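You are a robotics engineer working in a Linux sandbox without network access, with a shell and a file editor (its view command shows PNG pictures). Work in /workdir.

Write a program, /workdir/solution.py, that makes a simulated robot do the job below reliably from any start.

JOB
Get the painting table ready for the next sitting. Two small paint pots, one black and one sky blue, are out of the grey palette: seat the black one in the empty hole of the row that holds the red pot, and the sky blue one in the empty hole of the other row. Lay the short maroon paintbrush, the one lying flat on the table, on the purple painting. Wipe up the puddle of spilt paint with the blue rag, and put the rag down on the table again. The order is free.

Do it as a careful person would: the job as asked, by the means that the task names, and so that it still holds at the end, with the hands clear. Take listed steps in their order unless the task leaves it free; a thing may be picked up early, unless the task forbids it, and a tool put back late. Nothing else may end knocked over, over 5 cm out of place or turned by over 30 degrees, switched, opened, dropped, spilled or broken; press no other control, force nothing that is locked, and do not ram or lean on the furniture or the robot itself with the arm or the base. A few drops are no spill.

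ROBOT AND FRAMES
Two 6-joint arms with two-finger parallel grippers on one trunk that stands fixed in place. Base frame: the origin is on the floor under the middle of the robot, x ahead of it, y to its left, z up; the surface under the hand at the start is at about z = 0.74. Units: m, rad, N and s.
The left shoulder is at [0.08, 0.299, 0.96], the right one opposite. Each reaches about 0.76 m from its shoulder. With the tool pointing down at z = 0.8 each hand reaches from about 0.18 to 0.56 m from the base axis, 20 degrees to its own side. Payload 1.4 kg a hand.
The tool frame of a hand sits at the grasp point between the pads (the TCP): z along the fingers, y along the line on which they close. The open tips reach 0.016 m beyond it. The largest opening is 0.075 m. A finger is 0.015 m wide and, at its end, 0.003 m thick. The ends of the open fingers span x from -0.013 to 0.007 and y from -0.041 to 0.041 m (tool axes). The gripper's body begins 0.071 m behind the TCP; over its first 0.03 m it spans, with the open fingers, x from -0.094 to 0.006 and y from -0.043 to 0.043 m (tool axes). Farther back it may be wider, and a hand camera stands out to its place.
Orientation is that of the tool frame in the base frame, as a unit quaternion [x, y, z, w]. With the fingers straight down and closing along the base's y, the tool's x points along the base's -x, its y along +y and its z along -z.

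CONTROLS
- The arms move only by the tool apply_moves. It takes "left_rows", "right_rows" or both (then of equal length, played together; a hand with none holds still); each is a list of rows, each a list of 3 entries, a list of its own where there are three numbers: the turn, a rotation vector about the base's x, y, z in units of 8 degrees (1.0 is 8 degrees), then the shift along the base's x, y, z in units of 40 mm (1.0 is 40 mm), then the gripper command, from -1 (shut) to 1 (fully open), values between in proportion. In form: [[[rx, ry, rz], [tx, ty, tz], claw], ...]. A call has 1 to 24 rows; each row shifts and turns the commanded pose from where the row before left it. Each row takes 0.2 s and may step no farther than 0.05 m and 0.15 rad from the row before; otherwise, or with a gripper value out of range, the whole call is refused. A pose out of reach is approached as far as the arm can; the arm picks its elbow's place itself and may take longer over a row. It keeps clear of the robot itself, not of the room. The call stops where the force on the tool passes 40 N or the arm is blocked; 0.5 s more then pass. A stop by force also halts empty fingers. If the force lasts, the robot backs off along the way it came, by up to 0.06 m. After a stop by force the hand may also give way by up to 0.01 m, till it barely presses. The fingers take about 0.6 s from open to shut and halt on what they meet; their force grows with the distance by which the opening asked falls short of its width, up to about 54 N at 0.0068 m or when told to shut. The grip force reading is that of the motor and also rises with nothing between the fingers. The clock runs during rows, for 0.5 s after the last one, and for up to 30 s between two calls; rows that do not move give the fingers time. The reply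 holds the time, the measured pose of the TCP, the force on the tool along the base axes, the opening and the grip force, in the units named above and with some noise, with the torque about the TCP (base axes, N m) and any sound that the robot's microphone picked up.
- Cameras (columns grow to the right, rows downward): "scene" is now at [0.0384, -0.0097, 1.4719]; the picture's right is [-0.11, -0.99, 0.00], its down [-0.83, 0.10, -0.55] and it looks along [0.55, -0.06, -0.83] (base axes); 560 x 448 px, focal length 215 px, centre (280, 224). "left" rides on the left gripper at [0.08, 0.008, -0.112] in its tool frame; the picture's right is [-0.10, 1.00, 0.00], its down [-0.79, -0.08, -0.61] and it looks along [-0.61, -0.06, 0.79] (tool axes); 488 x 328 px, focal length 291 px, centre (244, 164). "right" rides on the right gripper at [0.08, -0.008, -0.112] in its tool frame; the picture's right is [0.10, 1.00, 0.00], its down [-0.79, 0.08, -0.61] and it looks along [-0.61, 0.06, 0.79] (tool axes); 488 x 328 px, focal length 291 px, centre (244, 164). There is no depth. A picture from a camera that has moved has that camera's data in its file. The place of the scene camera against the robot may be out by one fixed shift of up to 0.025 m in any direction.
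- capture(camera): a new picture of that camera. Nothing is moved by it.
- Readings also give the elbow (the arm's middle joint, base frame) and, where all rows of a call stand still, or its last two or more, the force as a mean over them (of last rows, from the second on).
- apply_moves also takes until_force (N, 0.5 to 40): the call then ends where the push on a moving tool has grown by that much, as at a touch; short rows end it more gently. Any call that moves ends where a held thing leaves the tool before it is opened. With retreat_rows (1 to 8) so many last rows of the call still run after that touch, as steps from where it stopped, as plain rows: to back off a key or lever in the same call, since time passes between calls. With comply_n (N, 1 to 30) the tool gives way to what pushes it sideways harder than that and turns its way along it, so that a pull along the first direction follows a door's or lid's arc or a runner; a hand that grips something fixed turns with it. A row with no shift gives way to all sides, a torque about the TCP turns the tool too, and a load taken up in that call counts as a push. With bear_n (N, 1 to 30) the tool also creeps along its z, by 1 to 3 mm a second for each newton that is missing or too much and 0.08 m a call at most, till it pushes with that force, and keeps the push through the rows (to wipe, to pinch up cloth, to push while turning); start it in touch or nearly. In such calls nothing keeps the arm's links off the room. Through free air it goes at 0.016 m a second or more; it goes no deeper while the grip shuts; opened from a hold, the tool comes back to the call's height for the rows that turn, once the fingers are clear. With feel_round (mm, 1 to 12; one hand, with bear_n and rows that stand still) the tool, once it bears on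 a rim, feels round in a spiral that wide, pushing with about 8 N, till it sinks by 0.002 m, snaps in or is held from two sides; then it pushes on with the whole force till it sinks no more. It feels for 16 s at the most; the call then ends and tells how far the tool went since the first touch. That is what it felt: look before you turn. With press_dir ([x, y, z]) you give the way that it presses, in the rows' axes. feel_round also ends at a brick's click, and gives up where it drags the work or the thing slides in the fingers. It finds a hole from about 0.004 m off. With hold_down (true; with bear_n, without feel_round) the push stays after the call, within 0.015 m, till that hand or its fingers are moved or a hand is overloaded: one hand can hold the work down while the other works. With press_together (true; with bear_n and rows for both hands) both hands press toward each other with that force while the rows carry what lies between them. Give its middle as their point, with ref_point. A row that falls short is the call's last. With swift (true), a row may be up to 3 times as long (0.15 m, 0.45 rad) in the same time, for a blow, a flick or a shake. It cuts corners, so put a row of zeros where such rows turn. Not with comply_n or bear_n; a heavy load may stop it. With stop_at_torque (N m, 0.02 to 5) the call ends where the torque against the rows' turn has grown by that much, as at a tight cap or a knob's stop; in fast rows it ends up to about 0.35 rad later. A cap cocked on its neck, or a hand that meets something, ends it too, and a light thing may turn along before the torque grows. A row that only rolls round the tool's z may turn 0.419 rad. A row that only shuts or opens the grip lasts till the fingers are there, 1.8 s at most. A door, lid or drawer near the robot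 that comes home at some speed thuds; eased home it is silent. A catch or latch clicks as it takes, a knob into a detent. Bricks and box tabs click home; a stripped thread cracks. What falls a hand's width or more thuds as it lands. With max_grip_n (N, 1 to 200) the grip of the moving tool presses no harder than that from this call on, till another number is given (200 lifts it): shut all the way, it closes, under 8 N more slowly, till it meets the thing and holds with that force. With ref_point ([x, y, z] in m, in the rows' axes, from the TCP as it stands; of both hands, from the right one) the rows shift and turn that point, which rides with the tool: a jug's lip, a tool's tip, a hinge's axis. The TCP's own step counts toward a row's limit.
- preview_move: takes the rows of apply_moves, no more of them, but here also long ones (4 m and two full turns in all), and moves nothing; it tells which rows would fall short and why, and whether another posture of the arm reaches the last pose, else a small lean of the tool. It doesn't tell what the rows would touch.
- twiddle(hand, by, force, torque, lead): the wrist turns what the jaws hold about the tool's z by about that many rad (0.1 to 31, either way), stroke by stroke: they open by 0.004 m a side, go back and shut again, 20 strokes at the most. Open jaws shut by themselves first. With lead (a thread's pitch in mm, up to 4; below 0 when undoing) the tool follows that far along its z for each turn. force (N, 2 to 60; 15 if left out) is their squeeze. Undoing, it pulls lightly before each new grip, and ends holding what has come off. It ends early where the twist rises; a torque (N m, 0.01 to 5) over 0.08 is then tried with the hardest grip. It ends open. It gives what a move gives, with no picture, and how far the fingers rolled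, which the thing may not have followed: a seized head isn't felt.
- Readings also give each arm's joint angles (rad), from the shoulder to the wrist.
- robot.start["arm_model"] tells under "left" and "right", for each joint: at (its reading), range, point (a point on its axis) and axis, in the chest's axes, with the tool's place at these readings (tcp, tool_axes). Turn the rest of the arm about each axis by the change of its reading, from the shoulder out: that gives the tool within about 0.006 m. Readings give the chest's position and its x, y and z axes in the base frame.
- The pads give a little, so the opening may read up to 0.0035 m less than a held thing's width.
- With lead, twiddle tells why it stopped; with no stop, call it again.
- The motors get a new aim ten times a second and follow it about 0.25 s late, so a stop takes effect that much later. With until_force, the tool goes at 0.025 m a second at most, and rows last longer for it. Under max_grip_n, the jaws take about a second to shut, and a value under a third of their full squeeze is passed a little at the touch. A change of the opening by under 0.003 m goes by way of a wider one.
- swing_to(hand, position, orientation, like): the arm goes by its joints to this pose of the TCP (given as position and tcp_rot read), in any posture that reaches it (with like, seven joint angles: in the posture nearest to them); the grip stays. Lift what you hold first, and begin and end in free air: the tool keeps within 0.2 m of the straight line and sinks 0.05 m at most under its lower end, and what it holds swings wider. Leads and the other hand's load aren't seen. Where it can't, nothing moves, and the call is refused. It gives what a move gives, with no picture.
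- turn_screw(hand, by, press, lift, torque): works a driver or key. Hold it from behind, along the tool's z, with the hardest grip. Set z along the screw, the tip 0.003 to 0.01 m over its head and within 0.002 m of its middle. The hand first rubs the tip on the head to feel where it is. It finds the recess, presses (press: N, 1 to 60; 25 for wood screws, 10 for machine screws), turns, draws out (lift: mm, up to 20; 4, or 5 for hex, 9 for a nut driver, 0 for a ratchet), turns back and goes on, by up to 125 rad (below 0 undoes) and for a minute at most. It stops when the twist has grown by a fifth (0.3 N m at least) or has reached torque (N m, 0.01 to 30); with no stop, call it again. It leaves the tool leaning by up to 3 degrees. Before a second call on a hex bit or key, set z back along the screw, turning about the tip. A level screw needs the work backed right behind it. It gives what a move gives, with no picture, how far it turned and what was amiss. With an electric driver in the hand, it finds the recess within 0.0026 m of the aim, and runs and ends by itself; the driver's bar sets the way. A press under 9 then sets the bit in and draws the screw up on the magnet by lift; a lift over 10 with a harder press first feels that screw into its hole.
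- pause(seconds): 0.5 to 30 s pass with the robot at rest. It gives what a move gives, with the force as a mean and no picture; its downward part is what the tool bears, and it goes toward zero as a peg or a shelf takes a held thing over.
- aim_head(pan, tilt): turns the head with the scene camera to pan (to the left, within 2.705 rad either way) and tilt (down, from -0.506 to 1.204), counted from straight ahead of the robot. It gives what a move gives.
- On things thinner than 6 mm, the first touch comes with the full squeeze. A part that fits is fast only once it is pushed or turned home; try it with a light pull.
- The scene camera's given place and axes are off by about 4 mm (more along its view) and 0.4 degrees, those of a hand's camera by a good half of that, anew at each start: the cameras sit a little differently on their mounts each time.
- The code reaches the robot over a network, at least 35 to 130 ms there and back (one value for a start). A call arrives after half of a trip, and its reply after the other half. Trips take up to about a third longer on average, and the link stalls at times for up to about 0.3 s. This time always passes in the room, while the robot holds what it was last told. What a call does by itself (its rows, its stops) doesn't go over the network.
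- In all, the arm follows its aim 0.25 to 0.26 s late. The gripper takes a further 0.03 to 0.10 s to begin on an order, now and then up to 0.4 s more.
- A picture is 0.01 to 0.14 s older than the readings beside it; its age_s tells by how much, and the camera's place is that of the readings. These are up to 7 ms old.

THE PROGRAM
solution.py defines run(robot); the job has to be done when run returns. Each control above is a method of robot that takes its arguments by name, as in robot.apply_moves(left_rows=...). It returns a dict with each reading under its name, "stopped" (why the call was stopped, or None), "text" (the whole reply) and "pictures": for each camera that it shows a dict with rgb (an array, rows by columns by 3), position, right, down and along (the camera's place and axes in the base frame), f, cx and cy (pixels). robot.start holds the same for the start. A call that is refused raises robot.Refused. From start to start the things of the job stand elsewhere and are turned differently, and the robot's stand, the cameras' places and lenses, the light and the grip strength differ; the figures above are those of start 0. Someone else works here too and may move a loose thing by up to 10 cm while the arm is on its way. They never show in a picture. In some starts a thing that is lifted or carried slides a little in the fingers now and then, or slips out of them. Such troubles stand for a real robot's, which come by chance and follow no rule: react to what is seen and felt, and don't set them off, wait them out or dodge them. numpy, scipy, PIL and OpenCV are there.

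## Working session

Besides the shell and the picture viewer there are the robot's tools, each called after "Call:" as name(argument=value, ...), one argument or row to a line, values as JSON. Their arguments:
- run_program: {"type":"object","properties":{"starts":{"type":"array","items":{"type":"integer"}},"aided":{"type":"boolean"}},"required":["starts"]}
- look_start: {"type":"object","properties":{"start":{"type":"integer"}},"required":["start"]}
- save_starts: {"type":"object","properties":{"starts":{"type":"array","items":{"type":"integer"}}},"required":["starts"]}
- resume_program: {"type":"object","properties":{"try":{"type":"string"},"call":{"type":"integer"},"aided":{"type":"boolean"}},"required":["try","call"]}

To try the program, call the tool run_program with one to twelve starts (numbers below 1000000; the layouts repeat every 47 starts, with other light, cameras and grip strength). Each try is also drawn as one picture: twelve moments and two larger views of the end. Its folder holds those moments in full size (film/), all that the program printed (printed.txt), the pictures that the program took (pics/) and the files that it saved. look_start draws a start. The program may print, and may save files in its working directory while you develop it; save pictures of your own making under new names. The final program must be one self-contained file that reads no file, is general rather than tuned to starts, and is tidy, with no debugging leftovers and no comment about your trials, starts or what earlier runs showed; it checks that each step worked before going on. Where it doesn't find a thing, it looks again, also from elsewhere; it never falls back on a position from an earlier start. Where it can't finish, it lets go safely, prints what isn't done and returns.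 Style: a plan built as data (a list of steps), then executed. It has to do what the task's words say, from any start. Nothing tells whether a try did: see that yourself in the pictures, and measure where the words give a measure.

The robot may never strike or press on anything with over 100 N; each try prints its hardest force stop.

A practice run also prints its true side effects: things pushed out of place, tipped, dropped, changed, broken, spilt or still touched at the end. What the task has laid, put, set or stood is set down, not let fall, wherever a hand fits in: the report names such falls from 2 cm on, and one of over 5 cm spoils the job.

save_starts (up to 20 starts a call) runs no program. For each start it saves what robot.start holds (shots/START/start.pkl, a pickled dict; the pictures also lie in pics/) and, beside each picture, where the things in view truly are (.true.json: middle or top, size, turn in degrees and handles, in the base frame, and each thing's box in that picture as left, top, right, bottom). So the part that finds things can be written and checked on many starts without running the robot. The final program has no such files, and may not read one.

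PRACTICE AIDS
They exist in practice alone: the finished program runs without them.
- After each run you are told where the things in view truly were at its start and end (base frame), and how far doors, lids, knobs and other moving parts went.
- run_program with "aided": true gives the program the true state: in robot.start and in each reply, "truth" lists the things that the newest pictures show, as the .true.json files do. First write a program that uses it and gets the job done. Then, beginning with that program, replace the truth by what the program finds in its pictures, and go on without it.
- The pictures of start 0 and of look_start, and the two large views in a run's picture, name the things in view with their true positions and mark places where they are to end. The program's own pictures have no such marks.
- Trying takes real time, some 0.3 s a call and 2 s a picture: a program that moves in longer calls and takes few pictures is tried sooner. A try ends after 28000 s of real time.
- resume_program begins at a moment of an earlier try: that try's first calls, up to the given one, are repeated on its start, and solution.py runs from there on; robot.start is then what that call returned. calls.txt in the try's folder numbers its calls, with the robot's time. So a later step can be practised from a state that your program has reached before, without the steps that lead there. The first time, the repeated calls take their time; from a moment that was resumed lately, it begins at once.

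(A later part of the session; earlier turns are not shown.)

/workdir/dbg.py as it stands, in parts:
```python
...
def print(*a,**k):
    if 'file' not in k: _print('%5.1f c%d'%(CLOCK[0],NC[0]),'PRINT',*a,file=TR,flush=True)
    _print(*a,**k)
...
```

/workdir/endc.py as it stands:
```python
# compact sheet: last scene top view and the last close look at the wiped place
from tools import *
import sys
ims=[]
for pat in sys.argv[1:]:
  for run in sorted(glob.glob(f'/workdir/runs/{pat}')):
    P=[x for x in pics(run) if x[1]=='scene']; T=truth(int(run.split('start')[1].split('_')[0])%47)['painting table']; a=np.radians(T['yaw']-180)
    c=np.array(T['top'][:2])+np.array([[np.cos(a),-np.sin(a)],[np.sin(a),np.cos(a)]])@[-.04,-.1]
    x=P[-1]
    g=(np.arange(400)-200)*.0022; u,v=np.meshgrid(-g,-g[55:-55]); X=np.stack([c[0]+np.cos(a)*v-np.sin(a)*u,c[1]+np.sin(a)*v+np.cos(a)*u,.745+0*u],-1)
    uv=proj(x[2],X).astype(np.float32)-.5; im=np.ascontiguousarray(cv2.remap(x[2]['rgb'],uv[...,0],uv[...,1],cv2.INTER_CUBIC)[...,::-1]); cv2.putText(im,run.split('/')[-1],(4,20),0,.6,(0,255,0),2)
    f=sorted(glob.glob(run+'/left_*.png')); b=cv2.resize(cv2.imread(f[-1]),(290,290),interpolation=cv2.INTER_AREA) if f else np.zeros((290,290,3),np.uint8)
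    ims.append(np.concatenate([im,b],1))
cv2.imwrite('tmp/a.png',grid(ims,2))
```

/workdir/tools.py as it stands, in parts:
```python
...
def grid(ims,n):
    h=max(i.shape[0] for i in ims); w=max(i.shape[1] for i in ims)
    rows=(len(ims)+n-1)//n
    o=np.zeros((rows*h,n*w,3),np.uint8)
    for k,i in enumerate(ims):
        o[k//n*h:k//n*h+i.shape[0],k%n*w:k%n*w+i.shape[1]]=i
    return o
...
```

Call:
run_program(
  starts=[286,287,291,294,303,310,320,321,323,324,292,289],
)

```text
start 286: the program ran to its end; ended at 409 s after 239 calls; force stops 0; side effects: none; picture: runs/027_start286/film.png
truly, at the start (base frame, m): black paint pot middle [0.477, 0.032, 0.748], turned -145.0 degrees; near right palette socket top [0.638, -0.056, 0.743], turned 135.0 degrees; sky blue paint pot middle [0.357, 0.057, 0.748], turned 53.0 degrees; far right palette socket top [0.608, -0.085, 0.743], turned 135.0 degrees; short maroon paintbrush middle [0.322, -0.181, 0.744], turned 145.0 degrees; painted canvas panel middle [0.585, -0.465, 0.742], turned 55.0 degrees; paint rag middle [0.74, 0.08, 0.749]; painting table top [0.625, -0.109, 0.74], turned 135.0 degrees; tablet middle [0.571, 0.541, 1.034], turned 136.0 degrees; mauve paint pot middle [0.637, -0.116, 0.751], turned -40.0 degrees; pink paint pot middle [0.666, -0.146, 0.751], turned -77.0 degrees; grey paint pot middle [0.667, -0.087, 0.751], turned -77.0 degrees; ice blue paint pot middle [0.695, -0.176, 0.751], turned 71.0 degrees; paint palette middle [0.695, -0.147, 0.748], turned 134.0 degrees; red paint pot middle [0.696, -0.117, 0.751], turned -114.0 degrees; violet paint pot middle [0.724, -0.207, 0.751], turned -3.0 degrees
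truly, at the end (base frame, m): black paint pot middle [0.638, -0.057, 0.751], turned 170.0 degrees; near right palette socket top [0.637, -0.057, 0.743], turned 135.0 degrees; sky blue paint pot middle [0.607, -0.086, 0.751], turned 2.0 degrees; far right palette socket top [0.607, -0.086, 0.743], turned 135.0 degrees; short maroon paintbrush middle [0.541, -0.439, 0.748], turned 146.0 degrees; painted canvas panel middle [0.586, -0.464, 0.742], turned 55.0 degrees; paint rag middle [0.722, 0.072, 0.749]; painting table top [0.625, -0.109, 0.74], turned 135.0 degrees; tablet middle [0.571, 0.541, 1.034], turned 136.0 degrees
The painting table is ready.

start 287: the program ran to its end; ended at 422 s after 259 calls; force stops 0; side effects: none; picture: runs/027_start287/film.png
truly, at the start (base frame, m): black paint pot middle [0.535, -0.053, 0.748], turned 39.0 degrees; near right palette socket top [0.638, -0.056, 0.743], turned 135.0 degrees; sky blue paint pot middle [0.448, -0.125, 0.748], turned 39.0 degrees; far right palette socket top [0.608, -0.085, 0.743], turned 135.0 degrees; short maroon paintbrush middle [0.288, -0.182, 0.744], turned 126.0 degrees; painted canvas panel middle [0.523, -0.414, 0.742], turned 77.0 degrees; paint rag middle [0.74, 0.08, 0.749]; painting table top [0.625, -0.109, 0.74], turned 135.0 degrees; mauve paint pot middle [0.637, -0.116, 0.751], turned -40.0 degrees; pink paint pot middle [0.666, -0.146, 0.751], turned -77.0 degrees; ice blue paint pot middle [0.695, -0.176, 0.751], turned 71.0 degrees; paint palette middle [0.695, -0.147, 0.748], turned 134.0 degrees; grey paint pot middle [0.667, -0.087, 0.751], turned -77.0 degrees; violet paint pot middle [0.724, -0.207, 0.751], turned -3.0 degrees; red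 paint pot middle [0.696, -0.117, 0.751], turned -114.0 degrees; coral paint pot middle [0.725, -0.147, 0.751], turned -40.0 degrees
truly, at the end (base frame, m): black paint pot middle [0.638, -0.056, 0.751], turned 4.0 degrees; near right palette socket top [0.638, -0.056, 0.743], turned 135.0 degrees; sky blue paint pot middle [0.608, -0.086, 0.751], turned 22.0 degrees; far right palette socket top [0.608, -0.086, 0.743], turned 135.0 degrees; short maroon paintbrush middle [0.511, -0.42, 0.748], turned 122.0 degrees; painted canvas panel middle [0.523, -0.414, 0.742], turned 77.0 degrees; paint rag middle [0.715, 0.086, 0.751]; painting table top [0.625, -0.109, 0.74], turned 135.0 degrees; tablet middle [0.571, 0.541, 1.034], turned 136.0 degrees
seat the black pot in the red pot's row: the fingers do not get round the pot
The painting table is ready.

start 291: the program ran to its end; ended at 395 s after 232 calls; force stops 0; side effects: none; picture: runs/027_start291/film.png
truly, at the start (base frame, m): black paint pot middle [0.39, 0.098, 0.748], turned -65.0 degrees; near right palette socket top [0.638, -0.056, 0.743], turned 135.0 degrees; sky blue paint pot middle [0.574, -0.003, 0.748], turned 168.0 degrees; far right palette socket top [0.608, -0.085, 0.743], turned 135.0 degrees; short maroon paintbrush middle [0.263, -0.318, 0.744], turned -156.0 degrees; painted canvas panel middle [0.544, -0.438, 0.742], turned 67.0 degrees; paint rag middle [0.74, 0.08, 0.749]; painting table top [0.625, -0.109, 0.74], turned 135.0 degrees; mauve paint pot middle [0.637, -0.116, 0.751], turned -40.0 degrees; pink paint pot middle [0.666, -0.146, 0.751], turned -77.0 degrees; grey paint pot middle [0.667, -0.087, 0.751], turned -77.0 degrees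; ice blue paint pot middle [0.695, -0.176, 0.751], turned 71.0 degrees; paint palette middle [0.695, -0.147, 0.748], turned 134.0 degrees; red paint pot middle [0.696, -0.117, 0.751], turned -114.0 degrees; violet paint pot middle [0.724, -0.207, 0.751], turned -3.0 degrees; coral paint pot middle [0.725, -0.147, 0.751], turned -40.0 degrees
truly, at the end (base frame, m): black paint pot middle [0.637, -0.057, 0.751], turned -117.0 degrees; near right palette socket top [0.638, -0.057, 0.743], turned 135.0 degrees; sky blue paint pot middle [0.607, -0.086, 0.751], turned 134.0 degrees; far right palette socket top [0.607, -0.086, 0.743], turned 135.0 degrees; short maroon paintbrush middle [0.534, -0.441, 0.748], turned -85.0 degrees; painted canvas panel middle [0.544, -0.438, 0.742], turned 67.0 degrees; paint rag middle [0.72, 0.075, 0.749]; painting table top [0.625, -0.109, 0.74], turned 135.0 degrees; tablet middle [0.571, 0.541, 1.034], turned 137.0 degrees
The painting table is ready.

start 294: the program ran to its end; ended at 398 s after 248 calls; force stops 0; side effects: none; picture: runs/027_start294/film.png
truly, at the start (base frame, m): black paint pot middle [0.503, 0.009, 0.748], turned -31.0 degrees; near right palette socket top [0.638, -0.056, 0.743], turned 135.0 degrees; sky blue paint pot middle [0.406, -0.071, 0.748], turned -131.0 degrees; far right palette socket top [0.608, -0.085, 0.743], turned 135.0 degrees; short maroon paintbrush middle [0.553, -0.05, 0.744], turned 36.0 degrees; painted canvas panel middle [0.394, -0.405, 0.742], turned 135.0 degrees; paint rag middle [0.74, 0.08, 0.749]; painting table top [0.625, -0.109, 0.74], turned 135.0 degrees; mauve paint pot middle [0.637, -0.116, 0.751], turned -40.0 degrees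; pink paint pot middle [0.666, -0.146, 0.751], turned -77.0 degrees; grey paint pot middle [0.667, -0.087, 0.751], turned -77.0 degrees; ice blue paint pot middle [0.695, -0.176, 0.751], turned 71.0 degrees; paint palette middle [0.695, -0.147, 0.748], turned 134.0 degrees; red paint pot middle [0.696, -0.117, 0.751], turned -114.0 degrees; violet paint pot middle [0.724, -0.207, 0.751], turned -3.0 degrees; coral paint pot middle [0.725, -0.147, 0.751], turned -40.0 degrees
truly, at the end (base frame, m): black paint pot middle [0.638, -0.057, 0.751], turned -71.0 degrees; near right palette socket top [0.638, -0.057, 0.743], turned 135.0 degrees; sky blue paint pot middle [0.608, -0.086, 0.751], turned -162.0 degrees; far right palette socket top [0.607, -0.086, 0.743], turned 135.0 degrees; short maroon paintbrush middle [0.396, -0.411, 0.748], turned 44.0 degrees; painted canvas panel middle [0.394, -0.405, 0.742], turned 135.0 degrees; paint rag middle [0.731, 0.079, 0.749]; painting table top [0.625, -0.109, 0.74], turned 135.0 degrees; tablet middle [0.571, 0.541, 1.034], turned 137.0 degrees
The painting table is ready.

start 303: the program ran to its end; ended at 399 s after 225 calls; force stops 0; side effects: none; picture: runs/027_start303/film.png
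truly, at the start (base frame, m): black paint pot middle [0.435, 0.056, 0.748], turned 58.0 degrees; near right palette socket top [0.638, -0.056, 0.743], turned 135.0 degrees; sky blue paint pot middle [0.438, -0.15, 0.748], turned 59.0 degrees; far right palette socket top [0.608, -0.085, 0.743], turned 135.0 degrees; short maroon paintbrush middle [0.214, -0.184, 0.744], turned -128.0 degrees; painted canvas panel middle [0.582, -0.445, 0.742], turned 74.0 degrees; paint rag middle [0.74, 0.08, 0.749]; painting table top [0.625, -0.109, 0.74], turned 135.0 degrees; tablet middle [0.571, 0.541, 1.034], turned 137.0 degrees; mauve paint pot middle [0.637, -0.116, 0.751], turned -40.0 degrees; pink paint pot middle [0.666, -0.146, 0.751], turned -77.0 degrees; grey paint pot middle [0.667, -0.087, 0.751], turned -77.0 degrees; ice blue paint pot middle [0.695, -0.176, 0.751], turned 71.0 degrees; paint palette middle [0.695, -0.147, 0.748], turned 134.0 degrees; red paint pot middle [0.696, -0.117, 0.751], turned -114.0 degrees
truly, at the end (base frame, m): black paint pot middle [0.638, -0.056, 0.751], turned 13.0 degrees; near right palette socket top [0.638, -0.056, 0.743], turned 135.0 degrees; sky blue paint pot middle [0.608, -0.086, 0.751], turned 36.0 degrees; far right palette socket top [0.608, -0.085, 0.743], turned 135.0 degrees; short maroon paintbrush middle [0.575, -0.448, 0.748], turned -94.0 degrees; painted canvas panel middle [0.579, -0.445, 0.742], turned 74.0 degrees; paint rag middle [0.722, 0.083, 0.75]; painting table top [0.625, -0.109, 0.74], turned 135.0 degrees; tablet middle [0.571, 0.541, 1.034], turned 137.0 degrees
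The painting table is ready.

start 310: the program ran to its end; ended at 389 s after 228 calls; force stops 0; side effects: none; picture: runs/027_start310/film.png
truly, at the start (base frame, m): black paint pot middle [0.433, 0.059, 0.748], turned 112.0 degrees; near right palette socket top [0.638, -0.056, 0.743], turned 135.0 degrees; sky blue paint pot middle [0.458, -0.143, 0.748], turned 143.0 degrees; far right palette socket top [0.608, -0.085, 0.743], turned 135.0 degrees; short maroon paintbrush middle [0.308, -0.222, 0.744], turned -121.0 degrees; painted canvas panel middle [0.508, -0.429, 0.742], turned 55.0 degrees; paint rag middle [0.74, 0.08, 0.749]; painting table top [0.625, -0.109, 0.74], turned 135.0 degrees; tablet middle [0.571, 0.541, 1.034], turned 137.0 degrees; mauve paint pot middle [0.637, -0.116, 0.751], turned -40.0 degrees; pink paint pot middle [0.666, -0.146, 0.751], turned -77.0 degrees; grey paint pot middle [0.667, -0.087, 0.751], turned -77.0 degrees; ice blue paint pot middle [0.695, -0.176, 0.751], turned 71.0 degrees; paint palette middle [0.695, -0.147, 0.748], turned 134.0 degrees
truly, at the end (base frame, m): black paint pot middle [0.638, -0.057, 0.751], turned 62.0 degrees; near right palette socket top [0.638, -0.057, 0.743], turned 135.0 degrees; sky blue paint pot middle [0.608, -0.086, 0.751], turned 120.0 degrees; far right palette socket top [0.607, -0.086, 0.743], turned 135.0 degrees; short maroon paintbrush middle [0.497, -0.423, 0.748], turned -169.0 degrees; painted canvas panel middle [0.507, -0.426, 0.742], turned 55.0 degrees; paint rag middle [0.731, 0.083, 0.748]; painting table top [0.625, -0.109, 0.74], turned 135.0 degrees; tablet middle [0.571, 0.541, 1.034], turned 137.0 degrees
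The painting table is ready.

start 320: the program ran to its end; ended at 402 s after 240 calls; force stops 0; side effects: none; picture: runs/027_start320/film.png
truly, at the start (base frame, m): black paint pot middle [0.54, -0.029, 0.748], turned -168.0 degrees; near right palette socket top [0.638, -0.056, 0.743], turned 135.0 degrees; sky blue paint pot middle [0.477, -0.103, 0.748], turned 137.0 degrees; far right palette socket top [0.608, -0.085, 0.743], turned 135.0 degrees; short maroon paintbrush middle [0.272, -0.221, 0.744], turned -106.0 degrees; painted canvas panel middle [0.544, -0.419, 0.742], turned -163.0 degrees; paint rag middle [0.74, 0.08, 0.749]; painting table top [0.625, -0.109, 0.74], turned 135.0 degrees; mauve paint pot middle [0.637, -0.116, 0.751], turned -40.0 degrees; pink paint pot middle [0.666, -0.146, 0.751], turned -77.0 degrees; grey paint pot middle [0.667, -0.087, 0.751], turned -77.0 degrees; ice blue paint pot middle [0.695, -0.176, 0.751], turned 71.0 degrees; paint palette middle [0.695, -0.147, 0.748], turned 134.0 degrees; red paint pot middle [0.696, -0.117, 0.751], turned -114.0 degrees
truly, at the end (base frame, m): black paint pot middle [0.637, -0.057, 0.751], turned 156.0 degrees; near right palette socket top [0.637, -0.057, 0.743], turned 135.0 degrees; sky blue paint pot middle [0.607, -0.086, 0.751], turned 114.0 degrees; far right palette socket top [0.607, -0.086, 0.743], turned 135.0 degrees; short maroon paintbrush middle [0.532, -0.413, 0.748], turned -104.0 degrees; painted canvas panel middle [0.544, -0.419, 0.742], turned -163.0 degrees; paint rag middle [0.73, 0.082, 0.749]; painting table top [0.625, -0.109, 0.74], turned 135.0 degrees; tablet middle [0.571, 0.541, 1.034], turned 137.0 degrees
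The painting table is ready.

start 321: the program ran to its end; ended at 420 s after 248 calls; force stops 0; side effects: none; picture: runs/027_start321/film.png
truly, at the start (base frame, m): black paint pot middle [0.489, 0.066, 0.748], turned -103.0 degrees; near right palette socket top [0.638, -0.056, 0.743], turned 135.0 degrees; sky blue paint pot middle [0.353, 0.019, 0.748], turned 159.0 degrees; far right palette socket top [0.608, -0.085, 0.743], turned 135.0 degrees; short maroon paintbrush middle [0.318, -0.095, 0.744], turned -141.0 degrees; painted canvas panel middle [0.418, -0.353, 0.742], turned -131.0 degrees; paint rag middle [0.74, 0.08, 0.749]; painting table top [0.625, -0.109, 0.74], turned 135.0 degrees; mauve paint pot middle [0.637, -0.116, 0.751], turned -40.0 degrees; pink paint pot middle [0.666, -0.146, 0.751], turned -77.0 degrees; grey paint pot middle [0.667, -0.087, 0.751], turned -77.0 degrees; paint palette middle [0.695, -0.147, 0.748], turned 134.0 degrees; ice blue paint pot middle [0.695, -0.176, 0.751], turned 71.0 degrees; red paint pot middle [0.696, -0.117, 0.751], turned -114.0 degrees; coral paint pot middle [0.725, -0.147, 0.751], turned -40.0 degrees; violet paint pot middle [0.724, -0.207, 0.751], turned -3.0 degrees
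truly, at the end (base frame, m): black paint pot middle [0.636, -0.058, 0.751], turned -151.0 degrees; near right palette socket top [0.636, -0.058, 0.743], turned 136.0 degrees; sky blue paint pot middle [0.606, -0.088, 0.751], turned 118.0 degrees; far right palette socket top [0.606, -0.087, 0.743], turned 136.0 degrees; short maroon paintbrush middle [0.403, -0.344, 0.748], turned -175.0 degrees; painted canvas panel middle [0.417, -0.349, 0.742], turned -131.0 degrees; paint rag middle [0.722, 0.084, 0.749]; painting table top [0.625, -0.109, 0.74], turned 135.0 degrees; tablet middle [0.571, 0.541, 1.034], turned 137.0 degrees
The painting table is ready.

start 323: the program ran to its end; ended at 417 s after 235 calls; force stops 0; side effects: none; picture: runs/027_start323/film.png
truly, at the start (base frame, m): black paint pot middle [0.498, 0.068, 0.748], turned 37.0 degrees; near right palette socket top [0.638, -0.056, 0.743], turned 135.0 degrees; sky blue paint pot middle [0.517, -0.101, 0.748], turned -172.0 degrees; far right palette socket top [0.608, -0.085, 0.743], turned 135.0 degrees; short maroon paintbrush middle [0.236, -0.308, 0.744], turned -150.0 degrees; painted canvas panel middle [0.501, -0.416, 0.742], turned -154.0 degrees; paint rag middle [0.74, 0.08, 0.749]; painting table top [0.625, -0.109, 0.74], turned 135.0 degrees; mauve paint pot middle [0.637, -0.116, 0.751], turned -40.0 degrees; pink paint pot middle [0.666, -0.146, 0.751], turned -77.0 degrees; grey paint pot middle [0.667, -0.087, 0.751], turned -77.0 degrees; ice blue paint pot middle [0.695, -0.176, 0.751], turned 71.0 degrees; paint palette middle [0.695, -0.147, 0.748], turned 134.0 degrees
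truly, at the end (base frame, m): black paint pot middle [0.638, -0.057, 0.751], turned -10.0 degrees; near right palette socket top [0.638, -0.056, 0.743], turned 135.0 degrees; sky blue paint pot middle [0.607, -0.086, 0.751], turned 157.0 degrees; far right palette socket top [0.608, -0.086, 0.743], turned 135.0 degrees; short maroon paintbrush middle [0.493, -0.419, 0.748], turned -113.0 degrees; painted canvas panel middle [0.5, -0.416, 0.742], turned -154.0 degrees; paint rag middle [0.748, 0.106, 0.749]; painting table top [0.625, -0.109, 0.74], turned 135.0 degrees; tablet middle [0.571, 0.541, 1.034], turned 137.0 degrees
The painting table is ready.

start 324: the program ran to its end; ended at 556 s after 347 calls; force stops 0; side effects: none; picture: runs/027_start324/film.png
truly, at the start (base frame, m): black paint pot middle [0.492, -0.082, 0.748], turned 164.0 degrees; near right palette socket top [0.638, -0.056, 0.743], turned 135.0 degrees; sky blue paint pot middle [0.382, 0.014, 0.748], turned 156.0 degrees; far right palette socket top [0.608, -0.085, 0.743], turned 135.0 degrees; short maroon paintbrush middle [0.196, -0.119, 0.744], turned 160.0 degrees; painted canvas panel middle [0.515, -0.472, 0.742], turned -21.0 degrees; paint rag middle [0.74, 0.08, 0.749]; painting table top [0.625, -0.109, 0.74], turned 135.0 degrees; mauve paint pot middle [0.637, -0.116, 0.751], turned -40.0 degrees; pink paint pot middle [0.666, -0.146, 0.751], turned -77.0 degrees; grey paint pot middle [0.667, -0.087, 0.751], turned -77.0 degrees; ice blue paint pot middle [0.695, -0.176, 0.751], turned 71.0 degrees; paint palette middle [0.695, -0.147, 0.748], turned 134.0 degrees; red paint pot middle [0.696, -0.117, 0.751], turned -114.0 degrees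; violet paint pot middle [0.724, -0.207, 0.751], turned -3.0 degrees; coral paint pot middle [0.725, -0.147, 0.751], turned -40.0 degrees
truly, at the end (base frame, m): black paint pot middle [0.637, -0.053, 0.751], turned 142.0 degrees; near right palette socket top [0.637, -0.052, 0.743], turned 134.0 degrees; sky blue paint pot middle [0.606, -0.081, 0.751], turned 105.0 degrees; far right palette socket top [0.607, -0.081, 0.743], turned 134.0 degrees; short maroon paintbrush middle [0.5, -0.472, 0.748], turned -114.0 degrees; painted canvas panel middle [0.514, -0.472, 0.742], turned -21.0 degrees; paint rag middle [0.727, 0.081, 0.749]; painting table top [0.625, -0.109, 0.74], turned 135.0 degrees; tablet middle [0.571, 0.541, 1.034], turned 137.0 degrees
seat the black pot in the red pot's row: the right arm was stopped: stopped in row 1 (right hand): the held thing left the tool; the commanded pose is now the measured one
seat the black pot in the red pot's row: the pot is not in its hole
seat the black pot in the red pot's row: the pot is not in its hole
The painting table is ready.

start 292: the program ran to its end; ended at 406 s after 226 calls; force stops 0; side effects: none; picture: runs/027_start292/film.png
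truly, at the start (base frame, m): black paint pot middle [0.407, 0.339, 0.748], turned -71.0 degrees; near right palette socket top [0.541, 0.411, 0.743], turned 180.0 degrees; sky blue paint pot middle [0.412, 0.235, 0.748], turned -39.0 degrees; far right palette socket top [0.54, 0.369, 0.743], turned 180.0 degrees; short maroon paintbrush middle [0.477, -0.032, 0.744], turned -93.0 degrees; painted canvas panel middle [0.738, 0.119, 0.742], turned -65.0 degrees; paint rag middle [0.517, 0.579, 0.749]; painting table top [0.569, 0.365, 0.74], turned 180.0 degrees; mauve paint pot middle [0.582, 0.368, 0.751], turned 5.0 degrees; grey paint pot middle [0.583, 0.41, 0.751], turned -32.0 degrees; pink paint pot middle [0.624, 0.367, 0.751], turned -32.0 degrees; red paint pot middle [0.625, 0.409, 0.751], turned -69.0 degrees; paint palette middle [0.646, 0.388, 0.748], turned 179.0 degrees; ice blue paint pot middle [0.666, 0.366, 0.751], turned 116.0 degrees; coral paint pot middle [0.667, 0.408, 0.751], turned 5.0 degrees
truly, at the end (base frame, m): black paint pot middle [0.541, 0.411, 0.751], turned -36.0 degrees; near right palette socket top [0.541, 0.411, 0.743], turned 180.0 degrees; sky blue paint pot middle [0.54, 0.369, 0.751], turned 20.0 degrees; far right palette socket top [0.54, 0.369, 0.743], turned 180.0 degrees; short maroon paintbrush middle [0.701, 0.117, 0.748], turned -20.0 degrees; painted canvas panel middle [0.738, 0.119, 0.742], turned -65.0 degrees; paint rag middle [0.536, 0.584, 0.75]; painting table top [0.569, 0.365, 0.74], turned 180.0 degrees
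The painting table is ready.

start 289: the program ran to its end; ended at 383 s after 219 calls; force stops 0; side effects: none; picture: runs/027_start289/film.png
truly, at the start (base frame, m): black paint pot middle [0.281, 0.296, 0.748], turned -167.0 degrees; near right palette socket top [0.491, 0.311, 0.743], turned 180.0 degrees; sky blue paint pot middle [0.312, 0.192, 0.748], turned 38.0 degrees; far right palette socket top [0.49, 0.269, 0.743], turned 180.0 degrees; short maroon paintbrush middle [0.225, -0.05, 0.744], turned -123.0 degrees; painted canvas panel middle [0.601, -0.022, 0.742], turned -88.0 degrees; paint rag middle [0.467, 0.479, 0.749]; painting table top [0.519, 0.265, 0.74], turned 180.0 degrees; grey paint pot middle [0.533, 0.31, 0.751], turned -32.0 degrees; mauve paint pot middle [0.532, 0.268, 0.751], turned 5.0 degrees; rinse bowl middle [0.591, 0.413, 0.766], turned -145.0 degrees; red paint pot middle [0.575, 0.309, 0.751], turned -69.0 degrees; pink paint pot middle [0.574, 0.267, 0.751], turned -32.0 degrees; paint palette middle [0.596, 0.288, 0.748], turned 179.0 degrees; coral paint pot middle [0.617, 0.308, 0.751], turned 5.0 degrees; ice blue paint pot middle [0.616, 0.266, 0.751], turned 116.0 degrees
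truly, at the end (base frame, m): near right palette socket top [0.491, 0.311, 0.743], turned 180.0 degrees; sky blue paint pot middle [0.49, 0.269, 0.751], turned 19.0 degrees; far right palette socket top [0.49, 0.269, 0.743], turned 180.0 degrees; short maroon paintbrush middle [0.61, -0.032, 0.748], turned -46.0 degrees; painted canvas panel middle [0.599, -0.024, 0.742], turned -88.0 degrees; paint rag middle [0.463, 0.475, 0.752]; painting table top [0.519, 0.265, 0.74], turned 180.0 degrees
The painting table is ready.
```

```bash
cd /workdir; sed -n '/PLAN pot/,$p' runs/027_start324/trace.txt | sed -n '/grip right 0.000/,$p' | sed -n '1,75p' | grep -v "held\|settle" | cut -c1-150; echo; sed -n '/PLAN pot/,/PRINT/p' runs/027_start287/trace.txt | head -18| cut -c1-130; for r in runs/027_*; do echo -n "${r##*start}:" $(grep -h "paint left" $r/trace.txt | awk '{print $NF}') " "; done; python endc.py '027*'; python -c "
import cv2; a=cv2.imread('tmp/a.png'); cv2.imwrite('tmp/a.png',cv2.resize(a,None,fx=.8,fy=.8,interpolation=cv2.INTER_AREA))"
```

```text
 55.5 c26 grip right 0.000 -> 0.0353 17.4 [495.4 -77.5 770.7]
 60.0 c31  p7 palette [2.4 1.3 -2.1][0.8 -4.7 -6.8] 346 299
 64.6 c34  p8 palette [2.4 1.4 -2.4][1.7 -6.0 -7.3] 330 273
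 67.1 c36  p9 palette [2.1 1.6 -2.4][1.8 -6.1 -7.8] 323 267
 71.7 c40 touch [630.1 -47.8 783.6] err [3.3 0.4 -0.9] lag [7.5 -0.7 15.8] f 2.6
 71.7 c41  p10 palette [2.3 1.4 -2.2][2.2 -6.4 -7.0] 317 274
 77.2 c46  p11 palette [2.3 1.4 -3.7][5.8 -4.6 -7.1] 349 296
 80.8 c49  p12 palette [2.2 1.4 -3.8][6.2 -4.9 -8.1] 320 271
 84.0 c52  p13 palette [2.2 1.4 -4.8][8.3 -4.5 -8.1] 317 268
 86.4 c54  p14 palette [2.3 1.4 -4.7][8.8 -4.5 -8.5] 322 272
 93.3 c60 touch [622.8 -49.0 784.2] err [0.5 0.9 2.6] lag [7.8 -2.5 14.6] f 2.8
 93.3 c61  p15 palette [2.2 1.3 -4.9][8.9 -4.0 -7.0] 322 265
 98.5 c66  p16 palette [2.3 1.3 -4.8][8.3 -3.4 -7.4] 361 303
101.7 c69  p17 palette [2.3 1.5 -4.5][7.8 -0.8 -7.2] 325 264
105.1 c72  p18 palette [2.4 1.5 -4.4][7.2 0.1 -7.3] 327 276
108.5 c75  p19 palette [2.4 1.6 -4.5][7.2 0.3 -7.5] 322 267
114.9 c79 grip right 0.035 -> 0.0347 0.2 [624.1 -57.6 779.9]
125.1 c87 PLAN pot [629.5 -52.5 765.5] [629.5 -52.5 765.5] 1.80 right h-0.09 t0.77 l0.00 h-0.09 t0.77 l0.00
138.5 c92  p21 palette None 244 125
138.5 c92 PRINT seat the black pot in the red pot's row: the pot is not in its hole
141.8 c93 grip right 0.070 -> 0.0694 0.0 [610.0 -54.6 787.7]
151.7 c101 PLAN pot [629.7 -52.1 765.5] [629.7 -52.1 765.5] 1.80 right h-0.09 t0.77 l0.00 h-0.09 t0.77 l0.00
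165.8 c106  p23 palette None 244 134
165.8 c106 PRINT seat the black pot in the red pot's row: the pot is not in its hole
168.5 c107 grip right 0.070 -> 0.0698 0.1 [611.1 -53.7 789.1]
178.3 c115 PLAN pot [630.0 -51.7 765.5] [630.0 -51.7 765.5] 1.80 right h-0.09 t0.77 l0.00 h-0.09 t0.77 l0.00
192.1 c120  p25 palette [2.2 1.7 -1.6][-0.3 -2.3 -7.7] 250 203
192.1 c120    at hole [-1.2 -0.8 2.7][2.1 26.7]
198.8 c121 grip right 0.000 -> 0.0 0.1 [611.9 -52.9 790.3]
212.4 c139 touch [619.2 -64.5 788.5] err [1.4 0.2 -11.1] lag [3.1 2.8 16.0] f 4.5
215.4 c143  p26 palette [2.4 1.3 0.2][-3.2 -6.3 -7.0] 323 260
215.4 c143    at hole [1.1 0.3 4.3][-31.5 -0.4]
221.8 c144 grip right 0.000 -> 0.0 0.1 [615.3 -47.4 811.1]
232.1 c157 touch [639.5 -44.8 790.5] err [1.7 0.4 -15.0] lag [1.0 2.5 15.0] f 4.6
235.1 c161  p27 palette [2.3 1.4 1.0][-5.9 -8.3 -8.3] 283 242
235.1 c161  p27 pot [628.3 -52.0 757.4][-3.6 0.4] 104 76 guess [630.0 -51.7 758.5]
235.1 c161    at hole [-1.7 -0.3 -1.1][-3.6 0.4]
245.3 c167 PLAN pot [383.0 19.0 753.5] [609.4 -71.9 765.5] 1.46 right h0.78 t0.63 l0.00 h-0.11 t0.63 l0.00
256.9 c171  p29 pot [385.4 22.2 759.9][-3.1 1.2] 104 88 guess [383.0 19.0 753.5]
259.1 c174  p30 pot [384.5 21.6 760.1][-3.1 1.2] 104 82 guess [385.4 22.2 759.9]
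260.4 c176  p31 pot [383.4 22.6 759.5][-3.4 0.8] 104 79 guess [384.5 21.6 760.1]
263.5 c177 grip right 0.000 -> 0.0342 17.0 [384.7 20.6 768.0]
269.0 c182  p33 palette [2.5 1.5 -4.8][2.6 5.1 -5.1] 267 230

 31.8 c16 PLAN pot [537.0 -63.0 753.5] [642.7 -67.5 765.5] 1.48 right h0.46 t0.77 l0.00 h-0.12 t0.77 l0.00
 45.3 c20  p3 pot [539.9 -58.5 740.6][3.0 1.8] 104 85 guess [537.0 -63.0 753.5]
 48.7 c23 settle [529.5 -63.6 763.7] err [0.1 0.4 -0.5] lag [-0.1 -2.7 2.5]
 48.7 c24  p4 pot [541.6 -54.2 742.8][2.4 2.0] 104 82 guess [539.9 -58.5 740.6]
 50.0 c25 settle [537.3 -56.3 749.2] err [-1.5 0.7 -0.0] lag [-1.6 -2.0 2.5]
 50.0 c26  p5 pot [544.9 -52.3 742.9][2.0 1.3] 104 74 guess [541.6 -54.2 742.8]
 51.8 c28 settle [540.6 -54.5 749.4] err [2.8 2.4 3.2] lag [2.9 2.2 7.6]
 51.8 c29  p6 pot [540.9 -55.9 744.9][2.8 2.2] 104 73 guess [544.9 -52.3 742.9]
 53.7 c31 settle [536.5 -58.1 751.3] err [-0.1 -0.1 -5.2] lag [3.8 3.4 -1.6]
 53.7 c32  p7 pot [541.9 -57.7 744.5][2.7 2.5] 104 76 guess [540.9 -55.9 744.9]
 55.5 c34 settle [537.5 -59.9 750.9] err [-4.3 -3.3 -3.8] lag [-4.7 -1.5 -8.7]
 55.5 c35  p8 pot [542.8 -56.3 744.0][2.6 2.6] 104 78 guess [541.9 -57.7 744.5]
 55.5 c35 PRINT seat the black pot in the red pot's row: the fingers do not get round the pot
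 67.0 c44 PLAN pot [537.0 -63.0 753.5] [643.7 -66.9 765.5] 1.49 right h0.46 t0.77 l0.00 h-0.12 t0.77 l0.00
 81.9 c48  p10 pot [539.7 -59.1 741.2][3.1 1.6] 104 85 guess [537.0 -63.0 753.5]
 85.3 c51 settle [529.3 -64.3 764.4] err [1.5 1.5 1.2] lag [0.1 -0.4 3.4]
 85.3 c52  p11 pot [542.1 -54.3 742.8][2.4 1.9] 104 84 guess [539.7 -59.1 741.2]
 87.4 c54 settle [537.7 -56.5 749.2] err [0.3 0.3 0.3] lag [-0.6 -1.6 2.7]
286: 50 45  287: 265 91  289: 76 75  291: 94 26  292: 212 80  294: 22 60  303: 46 70  310: 54 75  320: 43 58  321: 479 27  323: 762 95  324: 14 38  
```

View /workdir/tmp/a.png

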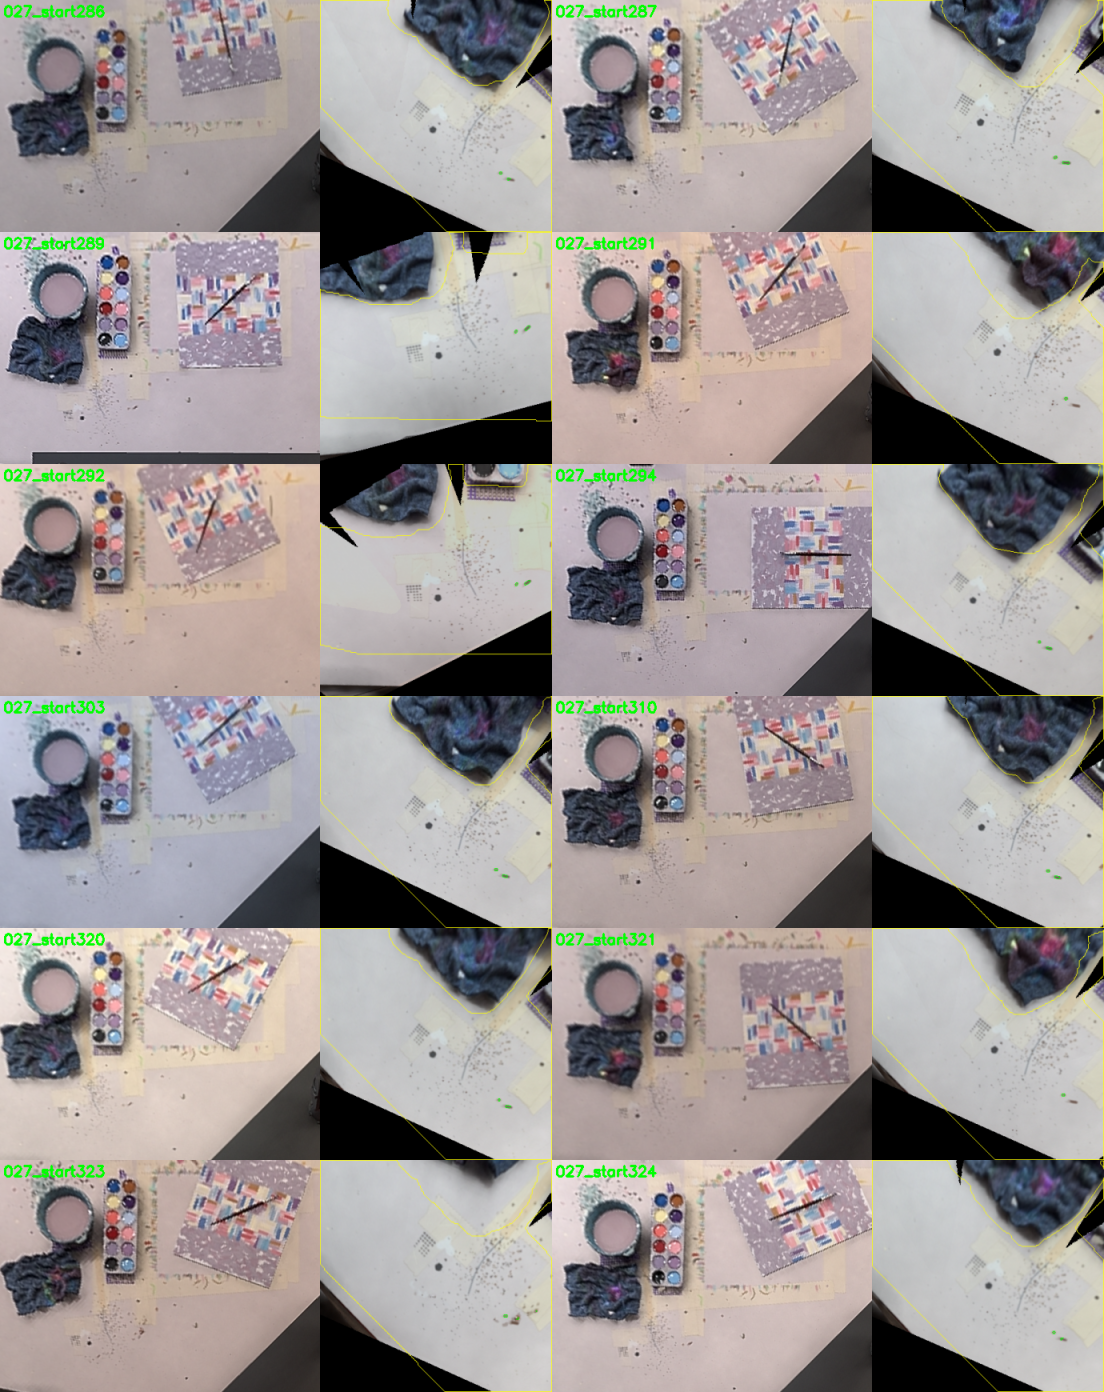

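```bash
cd /workdir; sed -n '/55.5 c26/,/114.9/p' runs/027_start324/trace.txt | grep -v "palette" | cut -c1-130; python - <<'E'
from tools import *
ims=[cv2.resize(cv2.imread(f'runs/027_start324/ov_{k:03d}.jpg')[230:630,250:750],None,fx=.66,fy=.66,interpolation=cv2.INTER_AREA) for k in (9,10,14,15,19,21,25,26)]
cv2.imwrite('tmp/b.png',grid(ims,4))
E
```

```text
 55.5 c26 grip right 0.000 -> 0.0353 17.4 [495.4 -77.5 770.7]
 57.2 c29    held [0.9 0.0 8.7] [-38.3 3.0 -42.5] 65 22 tcp [488.6 -80.8 802.2]
 60.0 c31    held [0.9 0.0 8.7] [-38.3 3.0 -42.5] 63 26 tcp [632.3 -54.4 815.7]
 64.6 c33 settle [630.9 -49.3 791.2] err [0.7 -0.8 0.2] lag [2.5 -2.5 8.9]
 64.6 c34    held [0.9 0.0 8.7] [-38.3 3.0 -42.5] 63 8 tcp [631.6 -50.1 791.4]
 67.1 c35 settle [630.1 -48.0 787.8] err [-0.3 0.3 -0.5] lag [2.2 -2.1 8.4]
 67.1 c36    held [0.9 0.0 8.7] [-38.3 3.0 -42.5] 63 11 tcp [629.8 -47.7 787.3]
 71.7 c40 touch [630.1 -47.8 783.6] err [3.3 0.4 -0.9] lag [7.5 -0.7 15.8] f 2.6
 71.7 c41    held [0.9 0.0 8.7] [-38.3 3.0 -42.5] 66 30 tcp [633.4 -47.4 782.7]
 77.2 c45 settle [629.1 -47.6 791.3] err [1.3 0.8 4.3] lag [2.0 -3.2 8.6]
 77.2 c46    held [0.9 0.0 8.7] [-38.3 3.0 -42.5] 63 14 tcp [630.4 -46.8 795.6]
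 80.8 c48 settle [626.1 -49.0 787.5] err [2.7 0.0 -3.1] lag [7.1 -3.0 3.0]
 80.8 c49    held [0.9 0.0 8.7] [-38.3 3.0 -42.5] 64 18 tcp [628.8 -49.0 784.4]
 84.0 c51 settle [625.3 -48.6 788.5] err [-0.1 -1.4 -2.7] lag [7.0 -5.5 -1.7]
 84.0 c52    held [0.9 0.0 8.7] [-38.3 3.0 -42.5] 64 11 tcp [625.2 -50.0 785.8]
 86.4 c53 settle [623.3 -49.0 788.5] err [-0.2 0.7 -0.2] lag [6.8 -4.7 -1.9]
 86.4 c54    held [0.9 0.0 8.7] [-38.3 3.0 -42.5] 62 7 tcp [623.1 -48.3 788.3]
 93.3 c60 touch [622.8 -49.0 784.2] err [0.5 0.9 2.6] lag [7.8 -2.5 14.6] f 2.8
 93.3 c61    held [0.9 0.0 8.7] [-38.3 3.0 -42.5] 62 5 tcp [623.3 -48.1 786.8]
 98.5 c65 settle [622.6 -49.5 791.4] err [2.3 3.6 8.2] lag [1.8 -0.9 9.7]
 98.5 c66    held [0.9 0.0 8.7] [-38.3 3.0 -42.5] 60 12 tcp [624.9 -45.9 799.6]
101.7 c68 settle [623.5 -50.2 787.8] err [0.5 1.9 -0.2] lag [2.1 2.4 9.4]
101.7 c69    held [0.9 0.0 8.7] [-38.3 3.0 -42.5] 60 7 tcp [624.0 -48.3 787.6]
105.1 c71 settle [624.0 -52.9 787.6] err [1.4 3.8 -0.0] lag [4.7 9.6 9.4]
105.1 c72    held [0.9 0.0 8.7] [-38.3 3.0 -42.5] 60 11 tcp [625.4 -49.1 787.6]
108.5 c74 settle [624.3 -54.1 787.6] err [0.7 0.3 -0.7] lag [6.4 13.1 8.6]
108.5 c75    held [0.9 0.0 8.7] [-38.3 3.0 -42.5] 60 9 tcp [625.0 -53.8 786.9]
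113.2 c78 STOPPED stopped in row 1 (right hand): the held thing left the tool; the commanded pose is now the measured one
113.2 c78 PRINT seat the black pot in the red pot's row: the right arm was stopped: stopped in row 1 (right hand): the held thing 
114.9 c79 grip right 0.035 -> 0.0347 0.2 [624.1 -57.6 779.9]
```

View /workdir/tmp/b.png

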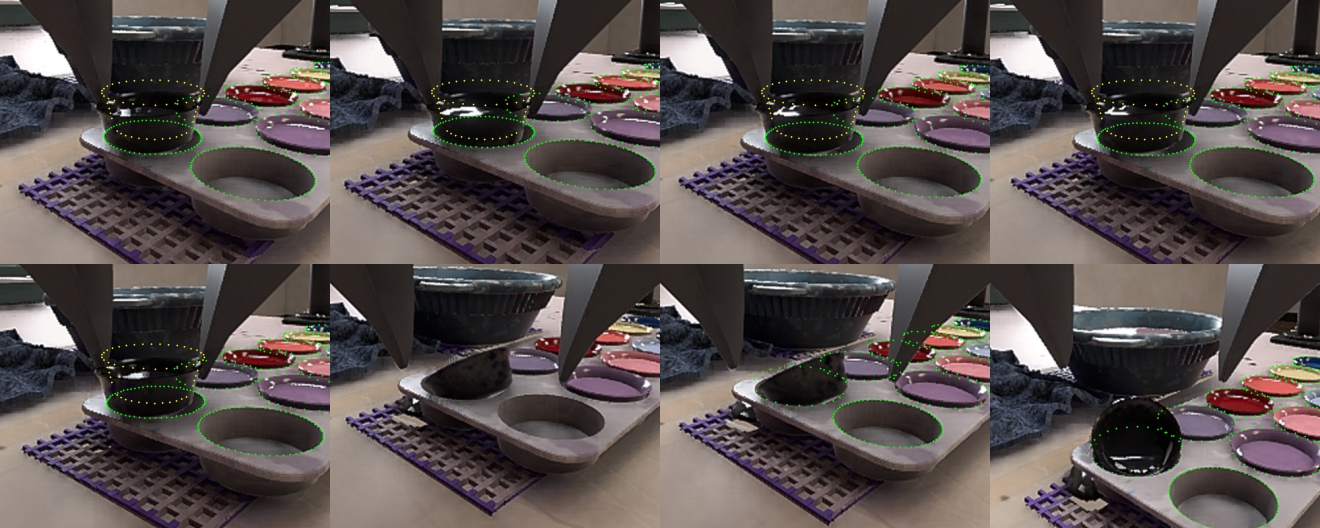

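```bash
cd /workdir; sed -n '/PLAN pot/,/55.5 c26/p' runs/027_start324/trace.txt | head -12| cut -c1-130; grep -n "RIM_IN_HAND =" src/*.py; python - <<'E'
from tools import *
ims=[cv2.resize(cv2.imread(f'runs/027_start324/ov_{k:03d}.jpg')[250:550,300:700],None,fx=.9,fy=.9,interpolation=cv2.INTER_AREA) for k in (4,5,6,7)]
ims=[(255*(i/255.)**.6).astype(np.uint8) for i in ims]
cv2.imwrite('tmp/b.png',grid(ims,4))
E
python - <<'E'
import re,glob,numpy as np
for r in sorted(glob.glob('/workdir/runs/02[067]_*')):
    out=[];cur=None
    for l in open(r+'/trace.txt'):
        if 'PLAN pot' in l: cur=[]; out.append(cur)
        m=re.search(r'held \[(.*?)\] \[(.*?)\] (\d+) (\d+)',l)
        if m: cur.append((float(m[1].split()[0]),float(m[1].split()[2]),int(m[4])/max(int(m[3]),1)))
    print(r[-7:].replace('tart',''),' | '.join('%.1f,%.1f ok %d/%d'%(c[-1][0],c[-1][1],sum(x[2]>.6 for x in c),len(c)) for c in out if c))
E
```

```text
 33.5 c16 PLAN pot [493.0 -77.0 753.5] [637.3 -54.5 765.5] 1.50 right h0.48 t0.77 l0.00 h-0.10 t0.77 l0.00
 49.0 c20  p3 pot [497.2 -76.4 759.5][-2.8 1.7] 104 87 guess [493.0 -77.0 753.5]
 51.3 c22 settle [486.8 -81.8 782.5] err [-1.4 -0.8 0.3] lag [-3.5 -2.0 0.9]
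 51.3 c23  p4 pot [494.7 -77.9 760.2][-1.8 2.1] 104 83 guess [497.2 -76.4 759.5]
 52.6 c24 settle [490.4 -80.1 766.7] err [-0.5 0.6 -0.2] lag [-4.0 -1.4 0.8]
 52.6 c25  p5 pot [494.1 -76.0 759.6][-2.9 1.7] 104 91 guess [494.7 -77.9 760.2]
 55.5 c26 grip right 0.000 -> 0.0353 17.4 [495.4 -77.5 770.7]
125.1 c87 PLAN pot [629.5 -52.5 765.5] [629.5 -52.5 765.5] 1.80 right h-0.09 t0.77 l0.00 h-0.09 t0.77 l0.00
138.5 c92  p21 palette None 244 125
138.5 c92 PRINT seat the black pot in the red pot's row: the pot is not in its hole
141.8 c93 grip right 0.070 -> 0.0694 0.0 [610.0 -54.6 787.7]
151.7 c101 PLAN pot [629.7 -52.1 765.5] [629.7 -52.1 765.5] 1.80 right h-0.09 t0.77 l0.00 h-0.09 t0.77 l0.00
src/f_plan.py:5:RIM_IN_HAND = np.array([0.001, 0.0, 0.008])
110 2.9,7.4 ok 4/4 | -0.8,4.1 ok 5/5
115 2.2,7.1 ok 5/5 | 3.6,7.2 ok 4/4
121 -0.9,8.9 ok 6/6 | 1.0,5.8 ok 4/4
125 -0.1,7.0 ok 5/5 | 0.3,5.7 ok 5/5
127 0.3,5.9 ok 5/5 | 1.9,7.2 ok 6/6
132 3.2,6.9 ok 4/4 | 0.7,6.6 ok 5/5
150 4.5,7.2 ok 6/6 | 3.3,7.1 ok 4/4
178 1.9,4.9 ok 5/5 | -0.4,6.3 ok 4/4
182 4.1,8.1 ok 4/5 | 1.3,8.1 ok 4/5
183 2.9,8.7 ok 5/5 | 1.7,8.0 ok 3/4
184 3.6,7.3 ok 5/5 | 2.4,8.4 ok 4/4
s99 1.0,11.2 ok 2/5 | 0.9,7.8 ok 5/5
237 0.2,6.2 ok 4/4 | 0.5,5.3 ok 5/5
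238 2.1,7.4 ok 4/4 | -1.0,5.4 ok 7/7
246 3.1,6.3 ok 5/5 | -2.5,4.1 ok 5/5
265 0.4,6.3 ok 4/4 | 2.8,6.0 ok 8/8
267 2.8,8.0 ok 4/4 | -1.1,6.1 ok 5/5
269 1.6,6.4 ok 5/5 | 1.9,7.4 ok 0/4
270 3.2,7.8 ok 0/5 | 1.3,7.1 ok 4/4
271 1.0,8.9 ok 4/5 | 3.1,5.7 ok 6/6
274 -0.1,10.5 ok 9/10 | 2.4,6.8 ok 5/5
275 2.3,7.9 ok 12/12 | 5.5,6.7 ok 22/22
276 -0.2,9.1 ok 5/5 | 4.7,5.9 ok 4/4
281 1.9,8.8 ok 4/4 | 0.6,5.5 ok 4/4
286 2.5,7.0 ok 5/5 | 3.9,5.8 ok 7/7
287 1.1,10.1 ok 6/6 | 0.1,8.8 ok 4/4
289 2.3,5.4 ok 5/5 | 1.7,5.1 ok 5/5
291 -1.7,5.3 ok 5/5 | 2.1,7.7 ok 0/5
292 2.0,8.3 ok 5/5 | 0.9,7.2 ok 5/5
294 3.1,6.6 ok 5/6 | 1.3,7.1 ok 5/5
303 2.7,6.4 ok 4/5 | 1.2,8.0 ok 5/5
310 1.3,8.6 ok 5/5 | 4.7,6.8 ok 4/4
320 1.2,7.8 ok 7/7 | 5.4,10.6 ok 5/5
321 3.3,9.1 ok 7/7 | 5.1,7.0 ok 7/7
323 0.2,7.4 ok 6/6 | 4.3,6.7 ok 6/7
324 0.9,8.7 ok 0/14 | 5.2,8.3 ok 5/5
```

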